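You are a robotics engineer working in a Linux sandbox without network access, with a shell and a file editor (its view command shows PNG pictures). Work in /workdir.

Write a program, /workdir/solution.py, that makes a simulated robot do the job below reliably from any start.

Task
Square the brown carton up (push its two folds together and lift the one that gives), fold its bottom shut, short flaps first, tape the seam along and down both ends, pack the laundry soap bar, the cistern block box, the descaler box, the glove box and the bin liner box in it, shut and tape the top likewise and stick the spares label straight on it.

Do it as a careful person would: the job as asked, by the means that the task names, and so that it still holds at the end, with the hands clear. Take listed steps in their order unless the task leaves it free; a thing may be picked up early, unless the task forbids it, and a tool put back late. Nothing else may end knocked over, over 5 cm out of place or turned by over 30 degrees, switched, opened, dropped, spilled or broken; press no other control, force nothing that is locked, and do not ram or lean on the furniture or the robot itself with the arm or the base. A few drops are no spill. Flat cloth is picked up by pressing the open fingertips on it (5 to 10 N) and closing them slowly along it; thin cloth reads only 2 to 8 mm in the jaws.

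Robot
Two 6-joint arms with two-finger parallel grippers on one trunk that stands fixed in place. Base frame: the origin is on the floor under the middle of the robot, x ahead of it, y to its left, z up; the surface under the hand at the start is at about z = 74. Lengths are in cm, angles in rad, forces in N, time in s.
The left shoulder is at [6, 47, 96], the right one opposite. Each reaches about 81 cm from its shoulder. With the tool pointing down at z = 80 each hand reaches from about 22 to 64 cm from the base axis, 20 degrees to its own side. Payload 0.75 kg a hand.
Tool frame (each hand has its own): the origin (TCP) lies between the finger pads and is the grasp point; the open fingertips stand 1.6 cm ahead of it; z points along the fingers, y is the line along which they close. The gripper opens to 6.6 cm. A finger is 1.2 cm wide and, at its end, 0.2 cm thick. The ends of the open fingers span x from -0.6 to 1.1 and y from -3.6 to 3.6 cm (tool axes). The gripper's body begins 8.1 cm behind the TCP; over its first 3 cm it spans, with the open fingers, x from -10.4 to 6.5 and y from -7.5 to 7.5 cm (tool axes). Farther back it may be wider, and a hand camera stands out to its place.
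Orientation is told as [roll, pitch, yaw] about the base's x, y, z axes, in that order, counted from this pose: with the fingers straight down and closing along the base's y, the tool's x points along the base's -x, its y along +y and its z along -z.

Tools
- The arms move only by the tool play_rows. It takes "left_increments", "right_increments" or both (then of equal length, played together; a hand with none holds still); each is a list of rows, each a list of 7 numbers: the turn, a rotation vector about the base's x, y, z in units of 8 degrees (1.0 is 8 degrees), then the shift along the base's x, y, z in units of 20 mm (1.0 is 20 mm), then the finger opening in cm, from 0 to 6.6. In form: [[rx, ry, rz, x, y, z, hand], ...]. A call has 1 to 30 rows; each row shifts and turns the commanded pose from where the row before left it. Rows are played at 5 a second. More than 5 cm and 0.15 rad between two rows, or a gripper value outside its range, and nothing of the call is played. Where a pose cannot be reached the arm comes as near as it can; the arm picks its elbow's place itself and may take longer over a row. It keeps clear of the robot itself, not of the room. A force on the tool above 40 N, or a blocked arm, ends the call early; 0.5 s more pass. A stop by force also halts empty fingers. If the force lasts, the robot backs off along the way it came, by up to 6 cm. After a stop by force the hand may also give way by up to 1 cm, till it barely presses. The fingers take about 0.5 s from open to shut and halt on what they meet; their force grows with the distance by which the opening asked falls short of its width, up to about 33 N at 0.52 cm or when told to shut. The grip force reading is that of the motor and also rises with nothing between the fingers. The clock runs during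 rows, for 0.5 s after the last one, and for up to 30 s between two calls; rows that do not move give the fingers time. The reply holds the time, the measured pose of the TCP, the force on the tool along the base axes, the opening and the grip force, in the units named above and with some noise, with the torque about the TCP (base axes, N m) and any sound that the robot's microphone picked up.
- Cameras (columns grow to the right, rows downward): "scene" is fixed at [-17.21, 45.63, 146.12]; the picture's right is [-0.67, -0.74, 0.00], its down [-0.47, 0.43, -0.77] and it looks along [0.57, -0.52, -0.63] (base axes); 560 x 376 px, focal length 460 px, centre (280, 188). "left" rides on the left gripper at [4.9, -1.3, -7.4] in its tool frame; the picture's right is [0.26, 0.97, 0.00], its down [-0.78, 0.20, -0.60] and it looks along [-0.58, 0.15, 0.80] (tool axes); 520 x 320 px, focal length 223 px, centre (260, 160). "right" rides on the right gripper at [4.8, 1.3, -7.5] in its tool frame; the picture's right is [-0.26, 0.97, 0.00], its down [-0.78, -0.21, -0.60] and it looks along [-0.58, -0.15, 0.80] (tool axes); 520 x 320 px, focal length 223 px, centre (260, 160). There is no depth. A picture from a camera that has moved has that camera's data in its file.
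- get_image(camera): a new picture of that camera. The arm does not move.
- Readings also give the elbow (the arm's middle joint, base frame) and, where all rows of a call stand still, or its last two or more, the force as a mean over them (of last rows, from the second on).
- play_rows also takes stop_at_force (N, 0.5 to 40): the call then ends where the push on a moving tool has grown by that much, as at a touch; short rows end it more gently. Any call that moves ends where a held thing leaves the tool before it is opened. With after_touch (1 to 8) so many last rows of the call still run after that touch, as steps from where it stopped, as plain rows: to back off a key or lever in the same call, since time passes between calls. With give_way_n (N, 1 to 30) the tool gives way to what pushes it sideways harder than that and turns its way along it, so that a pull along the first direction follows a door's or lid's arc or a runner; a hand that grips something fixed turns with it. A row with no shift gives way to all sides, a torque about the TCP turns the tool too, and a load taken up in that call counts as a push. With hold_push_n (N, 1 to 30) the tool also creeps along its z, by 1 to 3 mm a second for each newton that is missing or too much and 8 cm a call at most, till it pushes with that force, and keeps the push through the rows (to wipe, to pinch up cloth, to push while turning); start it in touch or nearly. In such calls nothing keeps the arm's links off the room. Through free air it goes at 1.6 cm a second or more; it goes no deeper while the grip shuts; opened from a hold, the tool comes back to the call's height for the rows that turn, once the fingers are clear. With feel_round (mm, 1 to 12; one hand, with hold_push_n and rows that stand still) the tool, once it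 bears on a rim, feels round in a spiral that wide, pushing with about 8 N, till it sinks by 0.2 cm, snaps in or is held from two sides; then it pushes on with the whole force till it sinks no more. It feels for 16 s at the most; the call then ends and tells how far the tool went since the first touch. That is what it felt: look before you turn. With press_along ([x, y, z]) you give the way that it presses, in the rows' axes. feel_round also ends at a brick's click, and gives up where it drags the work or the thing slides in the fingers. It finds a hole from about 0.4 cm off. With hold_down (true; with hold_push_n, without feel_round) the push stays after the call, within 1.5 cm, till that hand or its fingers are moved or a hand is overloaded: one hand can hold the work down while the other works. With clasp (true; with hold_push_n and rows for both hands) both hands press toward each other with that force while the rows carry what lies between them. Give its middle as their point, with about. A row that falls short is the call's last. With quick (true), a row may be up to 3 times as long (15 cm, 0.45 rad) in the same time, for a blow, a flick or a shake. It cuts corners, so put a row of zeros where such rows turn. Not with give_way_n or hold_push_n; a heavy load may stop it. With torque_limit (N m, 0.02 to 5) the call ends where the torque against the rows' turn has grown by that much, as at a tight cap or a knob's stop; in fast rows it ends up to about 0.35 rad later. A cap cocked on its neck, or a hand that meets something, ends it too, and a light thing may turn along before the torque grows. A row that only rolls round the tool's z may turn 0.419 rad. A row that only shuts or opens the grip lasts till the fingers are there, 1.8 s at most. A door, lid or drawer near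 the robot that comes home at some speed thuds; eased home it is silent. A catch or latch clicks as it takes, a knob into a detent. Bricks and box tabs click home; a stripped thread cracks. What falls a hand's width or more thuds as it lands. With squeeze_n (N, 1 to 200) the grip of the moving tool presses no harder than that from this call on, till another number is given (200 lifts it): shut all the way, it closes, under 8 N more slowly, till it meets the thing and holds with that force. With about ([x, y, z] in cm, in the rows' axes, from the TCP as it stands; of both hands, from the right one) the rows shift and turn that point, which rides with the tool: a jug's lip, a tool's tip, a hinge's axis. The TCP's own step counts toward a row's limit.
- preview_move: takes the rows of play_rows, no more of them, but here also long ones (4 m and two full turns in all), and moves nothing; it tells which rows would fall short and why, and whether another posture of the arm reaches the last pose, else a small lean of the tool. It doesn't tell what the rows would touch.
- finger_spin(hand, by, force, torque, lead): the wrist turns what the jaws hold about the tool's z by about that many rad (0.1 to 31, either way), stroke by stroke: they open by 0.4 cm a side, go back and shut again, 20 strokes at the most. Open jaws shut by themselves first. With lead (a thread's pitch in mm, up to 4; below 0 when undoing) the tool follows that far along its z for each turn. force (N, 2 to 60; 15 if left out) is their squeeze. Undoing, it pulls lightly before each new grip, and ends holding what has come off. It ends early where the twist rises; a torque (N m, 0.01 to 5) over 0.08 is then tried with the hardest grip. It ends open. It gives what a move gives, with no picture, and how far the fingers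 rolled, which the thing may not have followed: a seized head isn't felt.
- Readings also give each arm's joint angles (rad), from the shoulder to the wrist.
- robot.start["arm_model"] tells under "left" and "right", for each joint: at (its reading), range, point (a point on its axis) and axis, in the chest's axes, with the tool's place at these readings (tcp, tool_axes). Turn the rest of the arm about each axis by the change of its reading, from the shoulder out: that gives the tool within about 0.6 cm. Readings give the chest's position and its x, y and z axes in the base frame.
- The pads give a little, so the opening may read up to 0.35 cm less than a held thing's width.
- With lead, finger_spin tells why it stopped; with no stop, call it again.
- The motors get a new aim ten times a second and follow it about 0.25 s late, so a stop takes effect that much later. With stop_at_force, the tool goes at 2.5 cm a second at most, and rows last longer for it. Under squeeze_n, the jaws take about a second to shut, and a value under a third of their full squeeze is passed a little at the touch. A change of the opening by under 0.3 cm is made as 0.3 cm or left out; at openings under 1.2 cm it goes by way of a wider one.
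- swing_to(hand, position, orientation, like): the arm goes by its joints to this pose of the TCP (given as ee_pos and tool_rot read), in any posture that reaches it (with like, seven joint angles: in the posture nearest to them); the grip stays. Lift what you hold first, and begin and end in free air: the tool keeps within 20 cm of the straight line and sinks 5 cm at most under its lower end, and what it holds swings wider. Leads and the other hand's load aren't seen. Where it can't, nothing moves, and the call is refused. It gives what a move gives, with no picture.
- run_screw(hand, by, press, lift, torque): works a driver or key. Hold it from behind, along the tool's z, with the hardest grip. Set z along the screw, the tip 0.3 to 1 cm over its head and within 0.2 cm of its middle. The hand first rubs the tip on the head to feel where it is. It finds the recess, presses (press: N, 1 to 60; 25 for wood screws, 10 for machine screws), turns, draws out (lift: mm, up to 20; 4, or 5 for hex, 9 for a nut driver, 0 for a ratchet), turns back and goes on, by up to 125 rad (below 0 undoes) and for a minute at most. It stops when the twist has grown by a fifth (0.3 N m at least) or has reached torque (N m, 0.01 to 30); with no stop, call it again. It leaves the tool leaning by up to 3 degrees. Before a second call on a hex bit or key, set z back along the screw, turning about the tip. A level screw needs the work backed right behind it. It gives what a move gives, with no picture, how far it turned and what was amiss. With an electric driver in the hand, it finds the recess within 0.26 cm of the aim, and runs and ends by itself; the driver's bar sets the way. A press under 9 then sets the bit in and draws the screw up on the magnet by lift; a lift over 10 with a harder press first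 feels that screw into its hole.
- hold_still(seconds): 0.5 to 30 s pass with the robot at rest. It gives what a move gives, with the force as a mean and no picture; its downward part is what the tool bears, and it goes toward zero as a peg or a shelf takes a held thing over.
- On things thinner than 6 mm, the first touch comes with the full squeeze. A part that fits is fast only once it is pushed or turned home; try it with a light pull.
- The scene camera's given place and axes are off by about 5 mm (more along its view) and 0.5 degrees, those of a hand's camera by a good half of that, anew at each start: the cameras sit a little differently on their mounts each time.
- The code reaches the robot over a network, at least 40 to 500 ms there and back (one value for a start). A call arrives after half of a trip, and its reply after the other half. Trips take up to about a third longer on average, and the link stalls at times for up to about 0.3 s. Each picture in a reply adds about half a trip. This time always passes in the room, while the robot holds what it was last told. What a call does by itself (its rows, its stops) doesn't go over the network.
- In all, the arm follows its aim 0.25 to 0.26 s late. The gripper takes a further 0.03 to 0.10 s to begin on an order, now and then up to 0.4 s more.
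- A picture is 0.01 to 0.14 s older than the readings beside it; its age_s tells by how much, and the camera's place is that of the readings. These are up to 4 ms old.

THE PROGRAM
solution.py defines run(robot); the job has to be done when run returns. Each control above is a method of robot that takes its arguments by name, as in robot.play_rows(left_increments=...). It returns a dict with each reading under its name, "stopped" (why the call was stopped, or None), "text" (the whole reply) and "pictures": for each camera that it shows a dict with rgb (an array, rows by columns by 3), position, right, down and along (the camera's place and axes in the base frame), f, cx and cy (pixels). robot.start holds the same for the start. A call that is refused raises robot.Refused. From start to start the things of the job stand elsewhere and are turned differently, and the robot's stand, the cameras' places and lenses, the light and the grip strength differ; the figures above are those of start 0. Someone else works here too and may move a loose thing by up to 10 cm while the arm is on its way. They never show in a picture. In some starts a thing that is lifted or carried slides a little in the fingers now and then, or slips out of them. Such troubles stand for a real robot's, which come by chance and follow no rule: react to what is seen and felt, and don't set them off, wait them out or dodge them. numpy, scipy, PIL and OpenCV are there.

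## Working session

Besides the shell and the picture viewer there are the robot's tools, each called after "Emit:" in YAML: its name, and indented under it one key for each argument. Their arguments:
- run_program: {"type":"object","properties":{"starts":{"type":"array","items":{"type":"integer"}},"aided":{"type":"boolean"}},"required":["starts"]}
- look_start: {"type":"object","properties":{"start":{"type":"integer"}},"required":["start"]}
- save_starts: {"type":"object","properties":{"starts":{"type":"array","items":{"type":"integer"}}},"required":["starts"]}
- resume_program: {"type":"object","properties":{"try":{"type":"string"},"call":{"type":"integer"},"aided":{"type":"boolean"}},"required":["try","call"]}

Start 0 reads:
clock: 0.0
left_ee_pos: [36.11, 20.96, 102.5]
left_tool_rot: [0.01, 0.012, -0.003]
left_contact_force: [0.0, -0.6, -0.3]
left_moment: [-0.01, -0.05, -0.03]
left_opening: 6.59
left_grip_force: 0.1
left_joint angles: [0.714, 0.145, 0.0, 1.503, 0.0, 1.51, 0.709]
left_elbow: [13.68, 40.29, 124.8]
right_ee_pos: [37.58, -17.89, 97.57]
right_tool_rot: [-0.01, 0.012, 0.004]
right_contact_force: [0.7, 0.5, 0.8]
right_moment: [-0.01, 0.05, -0.03]
right_opening: 6.59
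right_grip_force: 0.0
right_joint angles: [0.745, 0.274, 0.0, 1.491, 0.002, 1.395, 0.74]
right_elbow: [16.21, -37.59, 123.29]
chest position: [0.01, 0.01, 96.01]
chest axes: [[1.0, -0.0002, 0.0], [0.0002, 1.0, 0.0], [0.0, 0.0, 1.0]]
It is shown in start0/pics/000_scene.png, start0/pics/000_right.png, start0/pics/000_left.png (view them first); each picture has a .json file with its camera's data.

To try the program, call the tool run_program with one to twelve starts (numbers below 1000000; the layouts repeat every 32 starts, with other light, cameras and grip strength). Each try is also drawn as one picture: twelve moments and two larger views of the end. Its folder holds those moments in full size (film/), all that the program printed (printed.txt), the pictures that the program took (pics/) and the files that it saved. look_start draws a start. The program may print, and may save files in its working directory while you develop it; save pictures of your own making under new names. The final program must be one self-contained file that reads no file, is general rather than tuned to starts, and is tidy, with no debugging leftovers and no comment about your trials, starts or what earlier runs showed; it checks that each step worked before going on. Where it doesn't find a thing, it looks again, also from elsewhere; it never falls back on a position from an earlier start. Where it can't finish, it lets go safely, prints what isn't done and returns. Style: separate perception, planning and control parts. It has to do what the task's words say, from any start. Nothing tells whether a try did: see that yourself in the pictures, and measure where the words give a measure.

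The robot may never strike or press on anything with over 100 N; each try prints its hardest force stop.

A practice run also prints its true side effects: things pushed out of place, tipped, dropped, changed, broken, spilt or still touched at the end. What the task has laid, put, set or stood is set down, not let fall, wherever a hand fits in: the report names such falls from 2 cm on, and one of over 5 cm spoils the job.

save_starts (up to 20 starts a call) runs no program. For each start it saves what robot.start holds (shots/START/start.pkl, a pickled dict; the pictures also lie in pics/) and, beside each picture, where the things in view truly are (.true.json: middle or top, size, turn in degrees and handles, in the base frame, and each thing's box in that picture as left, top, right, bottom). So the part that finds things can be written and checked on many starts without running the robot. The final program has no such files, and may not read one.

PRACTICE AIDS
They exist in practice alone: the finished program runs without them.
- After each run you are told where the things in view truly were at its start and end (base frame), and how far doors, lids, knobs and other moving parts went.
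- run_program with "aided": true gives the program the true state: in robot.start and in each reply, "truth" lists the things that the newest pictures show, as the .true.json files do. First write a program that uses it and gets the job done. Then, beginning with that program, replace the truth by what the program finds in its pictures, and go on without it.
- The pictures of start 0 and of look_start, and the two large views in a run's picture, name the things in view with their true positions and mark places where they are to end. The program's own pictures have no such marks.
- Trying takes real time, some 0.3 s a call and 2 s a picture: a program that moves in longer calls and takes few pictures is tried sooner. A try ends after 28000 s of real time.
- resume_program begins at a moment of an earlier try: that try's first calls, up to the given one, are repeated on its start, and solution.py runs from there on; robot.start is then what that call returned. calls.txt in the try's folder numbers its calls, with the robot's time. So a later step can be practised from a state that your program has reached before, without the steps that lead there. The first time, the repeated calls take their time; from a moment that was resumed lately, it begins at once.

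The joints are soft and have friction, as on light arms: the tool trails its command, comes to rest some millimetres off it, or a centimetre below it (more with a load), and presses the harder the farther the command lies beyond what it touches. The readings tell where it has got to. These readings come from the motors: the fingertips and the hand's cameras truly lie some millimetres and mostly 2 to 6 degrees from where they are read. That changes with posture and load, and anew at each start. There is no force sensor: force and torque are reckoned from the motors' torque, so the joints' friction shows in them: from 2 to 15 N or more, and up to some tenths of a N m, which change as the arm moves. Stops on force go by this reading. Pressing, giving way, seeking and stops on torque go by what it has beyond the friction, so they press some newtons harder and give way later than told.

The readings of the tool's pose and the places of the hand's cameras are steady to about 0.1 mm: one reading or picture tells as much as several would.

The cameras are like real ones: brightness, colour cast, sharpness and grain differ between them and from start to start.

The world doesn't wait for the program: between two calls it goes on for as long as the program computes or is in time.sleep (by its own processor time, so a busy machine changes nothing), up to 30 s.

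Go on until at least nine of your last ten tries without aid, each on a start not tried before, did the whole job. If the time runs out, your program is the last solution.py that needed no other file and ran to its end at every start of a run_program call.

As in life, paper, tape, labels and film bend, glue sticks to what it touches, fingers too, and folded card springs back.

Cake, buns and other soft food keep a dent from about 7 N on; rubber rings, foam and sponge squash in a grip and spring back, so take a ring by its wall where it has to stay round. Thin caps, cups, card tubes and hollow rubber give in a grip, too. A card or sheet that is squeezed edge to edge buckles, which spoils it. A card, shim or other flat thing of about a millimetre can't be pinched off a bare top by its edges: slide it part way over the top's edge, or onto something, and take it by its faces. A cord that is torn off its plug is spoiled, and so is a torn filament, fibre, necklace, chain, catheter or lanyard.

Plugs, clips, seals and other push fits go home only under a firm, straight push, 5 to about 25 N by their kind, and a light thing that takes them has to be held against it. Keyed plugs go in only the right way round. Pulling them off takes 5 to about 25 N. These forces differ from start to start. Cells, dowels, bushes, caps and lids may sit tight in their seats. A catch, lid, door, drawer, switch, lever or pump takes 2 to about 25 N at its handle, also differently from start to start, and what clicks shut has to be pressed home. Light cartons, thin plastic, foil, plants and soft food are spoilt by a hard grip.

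```bash
cd /workdir && ls -laR . | head -50 && cat start0/pics/*.json && nproc && free -g && python3 --version
```

```text
.:
total 16
drwxr-xr-x  4 agent agent 4096 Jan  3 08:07 .
drwxr-xr-x 22 root  root  4096 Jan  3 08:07 ..
drwxr-xr-x  2 agent agent 4096 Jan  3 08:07 pics
drwxr-xr-x  3 agent agent 4096 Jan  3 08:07 start0

./pics:
total 8
drwxr-xr-x 2 agent agent 4096 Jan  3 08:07 .
drwxr-xr-x 4 agent agent 4096 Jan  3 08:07 ..

./start0:
total 12
drwxr-xr-x 3 agent agent 4096 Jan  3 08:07 .
drwxr-xr-x 4 agent agent 4096 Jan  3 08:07 ..
drwxr-xr-x 2 agent agent 4096 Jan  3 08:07 pics

./start0/pics:
total 848
drwxr-xr-x 2 agent agent   4096 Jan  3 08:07 .
drwxr-xr-x 3 agent agent   4096 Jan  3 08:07 ..
-rw-r--r-- 1 agent agent    193 Jan  1  1970 000_left.json
-rw-r--r-- 1 agent agent 264873 Jan  1  1970 000_left.png
-rw-r--r-- 1 agent agent    196 Jan  1  1970 000_right.json
-rw-r--r-- 1 agent agent 240245 Jan  1  1970 000_right.png
-rw-r--r-- 1 agent agent    197 Jan  1  1970 000_scene.json
-rw-r--r-- 1 agent agent 337761 Jan  1  1970 000_scene.png
{"position": [31.34, 19.56, 109.92], "right": [-0.252, 0.9676, 0.0134], "down": [0.7836, 0.196, 0.5896], "along": [0.5679, 0.159, -0.8076], "f": 222.9, "cx": 260.0, "cy": 160.0, "age_s": 0.039}{"position": [32.83, -16.49, 105.1], "right": [0.253, 0.9673, -0.0129], "down": [0.7832, -0.1969, 0.5899], "along": [0.568, -0.1593, -0.8074], "f": 222.9, "cx": 260.0, "cy": 160.0, "age_s": 0.048}{"position": [-17.21, 45.63, 146.12], "right": [-0.6718, -0.7408, 0.0], "down": [-0.4689, 0.4252, -0.7741], "along": [0.5735, -0.5201, -0.633], "f": 460.3, "cx": 280.0, "cy": 188.0, "age_s": 0.066}2
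               total        used        free      shared  buff/cache   available
Mem:               3           0           3           0           0           3
Swap:              0           0           0
Python 3.13.15
```

View /workdir/start0/pics/000_scene.png

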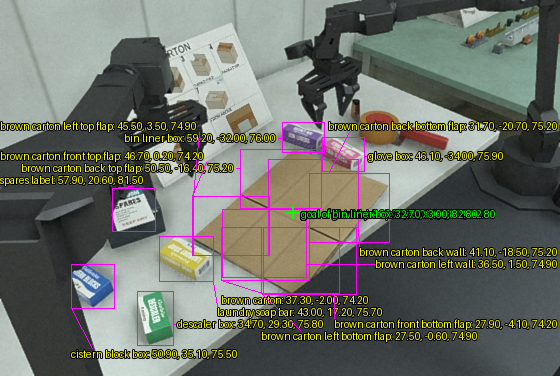

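View /workdir/start0/pics/000_right.png

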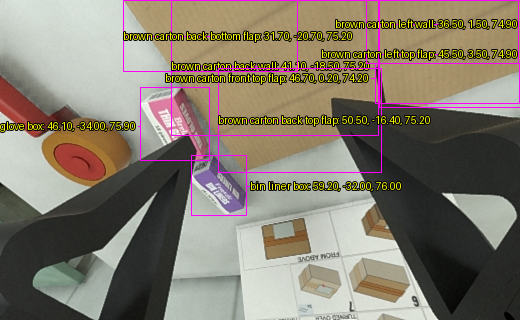

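View /workdir/start0/pics/000_left.png

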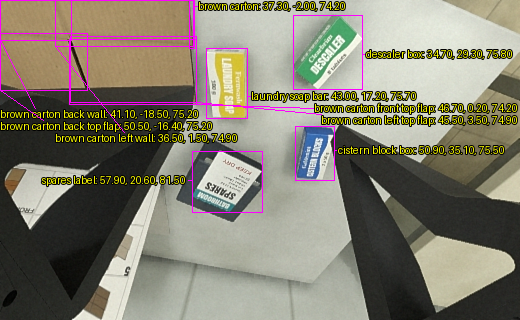

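Emit:
save_starts:
  starts: [0,1,2,3,4,5,6,7,8,9,10,11,12,13,14,15,16,17,18,19]

```text
shots/0: start.pkl, pics/000_scene.true.json, pics/000_right.true.json, pics/000_left.true.json
shots/1: start.pkl, pics/000_scene.true.json, pics/000_right.true.json, pics/000_left.true.json
shots/2: start.pkl, pics/000_scene.true.json, pics/000_right.true.json, pics/000_left.true.json
shots/3: start.pkl, pics/000_scene.true.json, pics/000_right.true.json, pics/000_left.true.json
shots/4: start.pkl, pics/000_scene.true.json, pics/000_right.true.json, pics/000_left.true.json
shots/5: start.pkl, pics/000_scene.true.json, pics/000_right.true.json, pics/000_left.true.json
shots/6: start.pkl, pics/000_scene.true.json, pics/000_right.true.json, pics/000_left.true.json
shots/7: start.pkl, pics/000_scene.true.json, pics/000_right.true.json, pics/000_left.true.json
shots/8: start.pkl, pics/000_scene.true.json, pics/000_right.true.json, pics/000_left.true.json
shots/9: start.pkl, pics/000_scene.true.json, pics/000_right.true.json, pics/000_left.true.json
shots/10: start.pkl, pics/000_scene.true.json, pics/000_right.true.json, pics/000_left.true.json
shots/11: start.pkl, pics/000_scene.true.json, pics/000_right.true.json, pics/000_left.true.json
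shots/12: start.pkl, pics/000_scene.true.json, pics/000_right.true.json, pics/000_left.true.json
shots/13: start.pkl, pics/000_scene.true.json, pics/000_right.true.json, pics/000_left.true.json
shots/14: start.pkl, pics/000_scene.true.json, pics/000_right.true.json, pics/000_left.true.json
shots/15: start.pkl, pics/000_scene.true.json, pics/000_right.true.json, pics/000_left.true.json
shots/16: start.pkl, pics/000_scene.true.json, pics/000_right.true.json, pics/000_left.true.json
shots/17: start.pkl, pics/000_scene.true.json, pics/000_right.true.json, pics/000_left.true.json
shots/18: start.pkl, pics/000_scene.true.json, pics/000_right.true.json, pics/000_left.true.json
shots/19: start.pkl, pics/000_scene.true.json, pics/000_right.true.json, pics/000_left.true.json
```

Emit:
save_starts:
  starts: [20,21,22,23,24,25,26,27,28,29,30,31]

```text
shots/20: start.pkl, pics/000_scene.true.json, pics/000_right.true.json, pics/000_left.true.json
shots/21: start.pkl, pics/000_scene.true.json, pics/000_right.true.json, pics/000_left.true.json
shots/22: start.pkl, pics/000_scene.true.json, pics/000_right.true.json, pics/000_left.true.json
shots/23: start.pkl, pics/000_scene.true.json, pics/000_right.true.json, pics/000_left.true.json
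shots/24: start.pkl, pics/000_scene.true.json, pics/000_right.true.json, pics/000_left.true.json
shots/25: start.pkl, pics/000_scene.true.json, pics/000_right.true.json, pics/000_left.true.json
shots/26: start.pkl, pics/000_scene.true.json, pics/000_right.true.json, pics/000_left.true.json
shots/27: start.pkl, pics/000_scene.true.json, pics/000_right.true.json, pics/000_left.true.json
shots/28: start.pkl, pics/000_scene.true.json, pics/000_right.true.json, pics/000_left.true.json
shots/29: start.pkl, pics/000_scene.true.json, pics/000_right.true.json, pics/000_left.true.json
shots/30: start.pkl, pics/000_scene.true.json, pics/000_right.true.json, pics/000_left.true.json
shots/31: start.pkl, pics/000_scene.true.json, pics/000_right.true.json, pics/000_left.true.json
```

```bash
cd /workdir && ls -la shots/0 shots/0/pics && cat shots/0/pics/000_scene.true.json && python3 -c "
import pickle
d=pickle.load(open('shots/0/start.pkl','rb'))
for k,v in d.items():
    if k!='pictures': print(k, v)
    else:
        for c,p in v.items(): print(c,{a:(b if a!='rgb' else b.shape) for a,b in p.items()})
"; pip list 2>/dev/null
```

```text
shots/0:
total 1612
drwxr-xr-x  3 agent agent    4096 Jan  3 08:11 .
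drwxr-xr-x 34 agent agent    4096 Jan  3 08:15 ..
drwxr-xr-x  2 agent agent    4096 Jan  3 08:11 pics
-rw-r--r--  1 agent agent 1634713 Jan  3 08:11 start.pkl

shots/0/pics:
total 840
drwxr-xr-x 2 agent agent   4096 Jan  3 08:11 .
drwxr-xr-x 3 agent agent   4096 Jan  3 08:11 ..
-rw-r--r-- 1 agent agent    193 Jan  1  1970 000_left.json
-rw-r--r-- 1 agent agent 260188 Jan  1  1970 000_left.png
-rw-r--r-- 1 agent agent   3011 Jan  1  1970 000_left.true.json
-rw-r--r-- 1 agent agent    196 Jan  1  1970 000_right.json
-rw-r--r-- 1 agent agent 235080 Jan  1  1970 000_right.png
-rw-r--r-- 1 agent agent   2965 Jan  1  1970 000_right.true.json
-rw-r--r-- 1 agent agent    197 Jan  1  1970 000_scene.json
-rw-r--r-- 1 agent agent 326244 Jan  1  1970 000_scene.png
-rw-r--r-- 1 agent agent   3180 Jan  1  1970 000_scene.true.json
{"time_s": 0.0, "things": [{"name": "brown carton", "centre": [37.3, -2.0, 74.2], "size": [24.0, 10.6, 0.4], "yaw": -77.0, "tilt": 0, "foot_top_z": [74.0, 74.3], "box": [221, 227, 309, 280]}, {"name": "laundry soap bar", "centre": [43.0, 17.2, 75.7], "size": [9.5, 5.2, 3.4], "yaw": 16.0, "tilt": 0, "foot_top_z": [74.0, 77.4], "box": [159, 236, 213, 281]}, {"name": "brown carton inside", "top": [32.7, -3.0, 82.8], "size": [22.8, 15.8], "yaw": -77.0}, {"name": "cistern block box", "centre": [50.9, 35.1, 75.5], "size": [9.8, 5.0, 3.0], "yaw": -167.0, "tilt": 0, "foot_top_z": [74.0, 77.0], "box": [71, 264, 114, 308]}, {"name": "descaler box", "centre": [34.7, 29.3, 75.8], "size": [8.2, 4.4, 3.6], "yaw": 161.0, "tilt": 0, "foot_top_z": [74.0, 77.6], "box": [137, 291, 173, 345]}, {"name": "glove box", "centre": [46.1, -34.0, 75.9], "size": [10.5, 5.0, 3.8], "yaw": 0.0, "tilt": 0, "foot_top_z": [74.0, 77.8], "box": [322, 137, 364, 171]}, {"name": "bin liner box", "centre":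 [59.2, -32.0, 76.0], "size": [11.0, 4.4, 4.0], "yaw": 16.0, "tilt": 0, "foot_top_z": [74.0, 78.0], "box": [282, 122, 324, 152]}, {"name": "spares label", "centre": [57.9, 20.6, 81.5], "size": [7.6, 11.4, 0.0], "yaw": -105.0, "tilt": 0, "foot_top_z": [81.4, 81.6], "box": [112, 188, 155, 231]}, {"name": "brown carton back wall", "centre": [41.1, -18.5, 75.2], "moves": "turns", "axis": [-0.98, -0.22, 0.0], "pivot": [43.7, -30.2, 75.0], "now": 178.0, "shut_open": [90.0, 0.0], "box": [268, 159, 358, 227]}, {"name": "brown carton back bottom flap", "centre": [31.7, -20.7, 75.2], "handles": [[29.1, -25.2, 75.2]], "moves": "turns", "axis": [0.22, -0.98, 0.0], "pivot": [35.9, -19.7, 75.2], "now": 0.0, "shut_open": [90.0, 0.0], "box": [309, 173, 389, 242]}, {"name": "brown carton back top flap", "centre": [50.5, -16.4, 75.2], "handles": [[53.9, -15.6, 75.2]], "moves": "turns", "axis": [-0.22, 0.98, 0.0], "pivot": [46.3, -17.3, 75.2], "now": 0.0, "shut_open": [90.0, 0.0], "box": [240, 149, 321, 208]}, {"name": "brown carton front bottom flap", "centre": [27.9, -4.1, 74.2], "handles": [[23.7, -1.1, 74.2]], "moves": "turns", "axis": [-0.22, 0.98, 0.0], "pivot": [32.1, -3.1, 74.2], "now": 0.0, "shut_open": [90.0, 0.0], "box": [263, 227, 356, 294]}, {"name": "brown carton left wall", "centre": [36.5, 1.5, 74.9], "moves": "turns", "axis": [-0.98, -0.22, 0.0], "pivot": [38.4, -6.8, 75.0], "now": 2.0, "shut_open": [90.0, 0.0], "box": [222, 209, 306, 277]}, {"name": "brown carton left bottom flap", "centre": [27.5, -0.6, 74.9], "handles": [[24.7, -4.0, 75.0]], "moves": "turns", "axis": [0.22, -0.97, 0.03], "pivot": [31.7, 0.4, 74.9], "now": 0.0, "shut_open": [90.0, 0.0], "box": [261, 227, 339, 293]}, {"name": "brown carton front top flap", "centre": [46.7, 0.2, 74.2], "handles": [[50.1, 1.0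, 74.2]], "moves": "turns", "axis": [0.22, -0.98, 0.0], "pivot": [42.5, -0.8, 74.2], "now": 0.0, "shut_open": [90.0, 0.0], "box": [192, 196, 268, 255]}, {"name": "brown carton left top flap", "centre": [45.5, 3.5, 74.9], "handles": [[48.9, 4.3, 74.9]], "moves": "turns", "axis": [-0.22, 0.97, -0.03], "pivot": [41.3, 2.6, 74.9], "now": 0.0, "shut_open": [90.0, 0.0], "box": [193, 196, 269, 255]}]}stopped None
text clock: 0.0
left_ee_pos: [36.11, 20.96, 102.5]
left_tool_rot: [0.01, 0.012, -0.003]
left_contact_force: [0.0, -0.6, -0.3]
left_moment: [-0.01, -0.05, -0.03]
left_opening: 6.59
left_grip_force: 0.1
left_joint angles: [0.714, 0.145, 0.0, 1.503, 0.0, 1.51, 0.709]
left_elbow: [13.68, 40.29, 124.8]
right_ee_pos: [37.58, -17.89, 97.57]
right_tool_rot: [-0.01, 0.012, 0.004]
right_contact_force: [0.7, 0.5, 0.8]
right_moment: [-0.01, 0.05, -0.03]
right_opening: 6.59
right_grip_force: 0.0
right_joint angles: [0.745, 0.274, 0.0, 1.491, 0.002, 1.395, 0.74]
right_elbow: [16.21, -37.59, 123.29]
chest position: [0.01, 0.01, 96.01]
chest axes: [[1.0, -0.0002, 0.0], [0.0002, 1.0, 0.0], [0.0, 0.0, 1.0]]
clock 0.0
left_ee_pos [36.11, 20.96, 102.5]
left_tool_rot [0.01, 0.012, -0.003]
left_contact_force [0.0, -0.6, -0.3]
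left_moment [-0.01, -0.05, -0.03]
left_opening 6.59
left_grip_force 0.1
left_joint angles [0.714, 0.145, 0.0, 1.503, 0.0, 1.51, 0.709]
left_elbow [13.68, 40.29, 124.8]
right_ee_pos [37.58, -17.89, 97.57]
right_tool_rot [-0.01, 0.012, 0.004]
right_contact_force [0.7, 0.5, 0.8]
right_moment [-0.01, 0.05, -0.03]
right_opening 6.59
right_grip_force 0.0
right_joint angles [0.745, 0.274, 0.0, 1.491, 0.002, 1.395, 0.74]
right_elbow [16.21, -37.59, 123.29]
chest position [0.01, 0.01, 96.01]
chest axes [[1.0, -0.0002, 0.0], [0.0002, 1.0, 0.0], [0.0, 0.0, 1.0]]
scene {'position': array([-17.21,  45.63, 146.12]), 'right': array([-0.6718, -0.7408,  0.    ]), 'down': array([-0.4689,  0.4252, -0.7741]), 'along': array([ 0.5735, -0.5201, -0.633 ]), 'f': 460.3, 'cx': 280.0, 'cy': 188.0, 'age_s': 0.066, 'rgb': (376, 560, 3)}
right {'position': array([ 32.83, -16.49, 105.1 ]), 'right': array([ 0.253 ,  0.9673, -0.0129]), 'down': array([ 0.7832, -0.1969,  0.5899]), 'along': array([ 0.568 , -0.1593, -0.8074]), 'f': 222.9, 'cx': 260.0, 'cy': 160.0, 'age_s': 0.048, 'rgb': (320, 520, 3)}
left {'position': array([ 31.34,  19.56, 109.92]), 'right': array([-0.252 ,  0.9676,  0.0134]), 'down': array([0.7836, 0.196 , 0.5896]), 'along': array([ 0.5679,  0.159 , -0.8076]), 'f': 222.9, 'cx': 260.0, 'cy': 160.0, 'age_s': 0.039, 'rgb': (320, 520, 3)}
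arm_model {'left': {'at': [0.71297, 0.14521, 0.0, 1.50343, 0.00035, 1.51023, 0.70878], 'range': [[-3.05433, 3.05433], [-1.81514, 1.22173], [0.0, 0.0], [0.03491, 3.10669], [-3.05433, 3.05433], [-1.8326, 2.19911], [-3.05433, 3.05433]], 'point': [[6.0, 47.0, -4.81], [6.0, 47.0, 0.0], [6.0, 47.0, 0.0], [13.74, 40.3, 28.82], [28.82, 27.26, 27.26], [36.36, 20.74, 26.49], [36.22, 20.86, 16.01]], 'axis': [[0.0, 0.0, -1.0], [0.6541, 0.7564, 0.0], [0.0, 0.0, 0.0], [0.6541, 0.7564, 0.0], [-0.7541, 0.6522, 0.0779], [0.6541, 0.7564, -0.0003], [0.0133, -0.0112, 0.9998]], 'slides': [False, False, False, False, False, False, False], 'tcp': [36.11, 20.96, 6.51], 'tool_axes': [[-0.9999, 0.0034, 0.0126], [0.0035, 0.9999, 0.0111], [-0.0125, 0.0112, -0.9999]]}, 'right': {'at': [0.74456, 0.27349, 0.0, 1.48964, 0.0014, 1.39487, 0.73967], 'range': [[-3.05433, 3.05433], [-1.81514, 1.22173], [0.0, 0.0], [0.03491, 3.10669], [-3.05433, 3.05433], [-1.8326, 2.19911], [-3.05433, 3.05433]], 'point': [[6.0, -47.0, -4.8], [6.0, -47.0, 0.0], [6.0, -47.0, 0.0], [16.17, -37.63, 27.28], [30.61, -24.32, 23.45], [37.83, -17.67, 21.54], [37.69, -17.78, 11.07]], 'axis': [[0.0, 0.0, 1.0], [-0.6776, 0.7354, 0.0], [0.0, 0.0, 0.0], [-0.6776, 0.7354, 0.0], [0.7219, 0.6651, -0.1912], [-0.6774, 0.7356, 0.0013], [-0.0129, -0.0101, -0.9999]], 'slides': [False, False, False, False, False, False, False], 'tcp': [37.58, -17.87, 1.57], 'tool_axes': [[-0.9999, -0.0038, 0.0122], [-0.0039, 0.9999, -0.0101], [-0.0121, -0.0101, -0.9999]]}}
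```

```bash
mkdir -p /workdir/dev /workdir/v && cd /workdir && cat > dev/mont.py <<'E'
import sys
from PIL import Image, ImageDraw
def mont(files,out,cols=3,scale=1.0,labels=None):
    ims=[Image.open(f).convert('RGB') if isinstance(f,str) else f for f in files]
    w=int(max(i.width for i in ims)*scale);h=int(max(i.height for i in ims)*scale)
    rows=(len(ims)+cols-1)//cols
    M=Image.new('RGB',(w*cols,h*rows))
    for k,i in enumerate(ims):
        i=i.resize((int(i.width*scale),int(i.height*scale)),Image.LANCZOS)
        d=ImageDraw.Draw(i); d.text((3,3),labels[k] if labels else (files[k][-28:] if isinstance(files[k],str) else str(k)),fill=(255,0,0))
        M.paste(i,((k%cols)*w,(k//cols)*h))
    M.save(out)
if __name__=='__main__':
    mont(sys.argv[4:],sys.argv[1],int(sys.argv[2]),float(sys.argv[3]))
E
python3 dev/mont.py v/a.png 3 1 shots/{0,1,2,3,4,5,6,7,8,9,10,11}/pics/000_scene.png
python3 dev/mont.py v/b.png 1 2.5 shots/0/pics/000_scene.png
python3 - <<'E'
import json
for s in range(32):
    T={}
    for c in ['scene','left','right']:
        for t in json.load(open(f'/workdir/shots/{s}/pics/000_{c}.true.json'))['things']: T[t['name']]=t
    print(s, ' | '.join(f"{n.split()[0][:4]} {t['centre']} {t['yaw']:.0f}" for n,t in T.items() if 'yaw' in t and 'centre' in t), T['brown carton']['size'],T['brown carton inside']['size'])
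E
```

```text
0 brow [37.3, -2.0, 74.2] -77 | laun [43.0, 17.2, 75.7] 16 | cist [50.9, 35.1, 75.5] -167 | desc [34.7, 29.3, 75.8] 161 | glov [46.1, -34.0, 75.9] 0 | bin [59.2, -32.0, 76.0] 16 | spar [57.9, 20.6, 81.5] -105 [24.0, 10.6, 0.4] [22.8, 15.8]
1 brow [38.5, -7.5, 74.2] -90 | laun [30.0, 10.5, 75.7] -2 | cist [28.0, 22.9, 75.5] -54 | desc [39.0, 29.9, 75.8] -53 | glov [30.0, -42.8, 75.9] 1 | bin [45.0, -42.8, 76.0] -2 | spar [47.0, 18.0, 81.5] -90 | labe [49.6, 18.0, 77.7] -90 [24.0, 10.6, 0.4] [22.8, 15.8]Traceback (most recent call last):
  File "<stdin>", line 6, in <module>
KeyError: 'brown carton'
```

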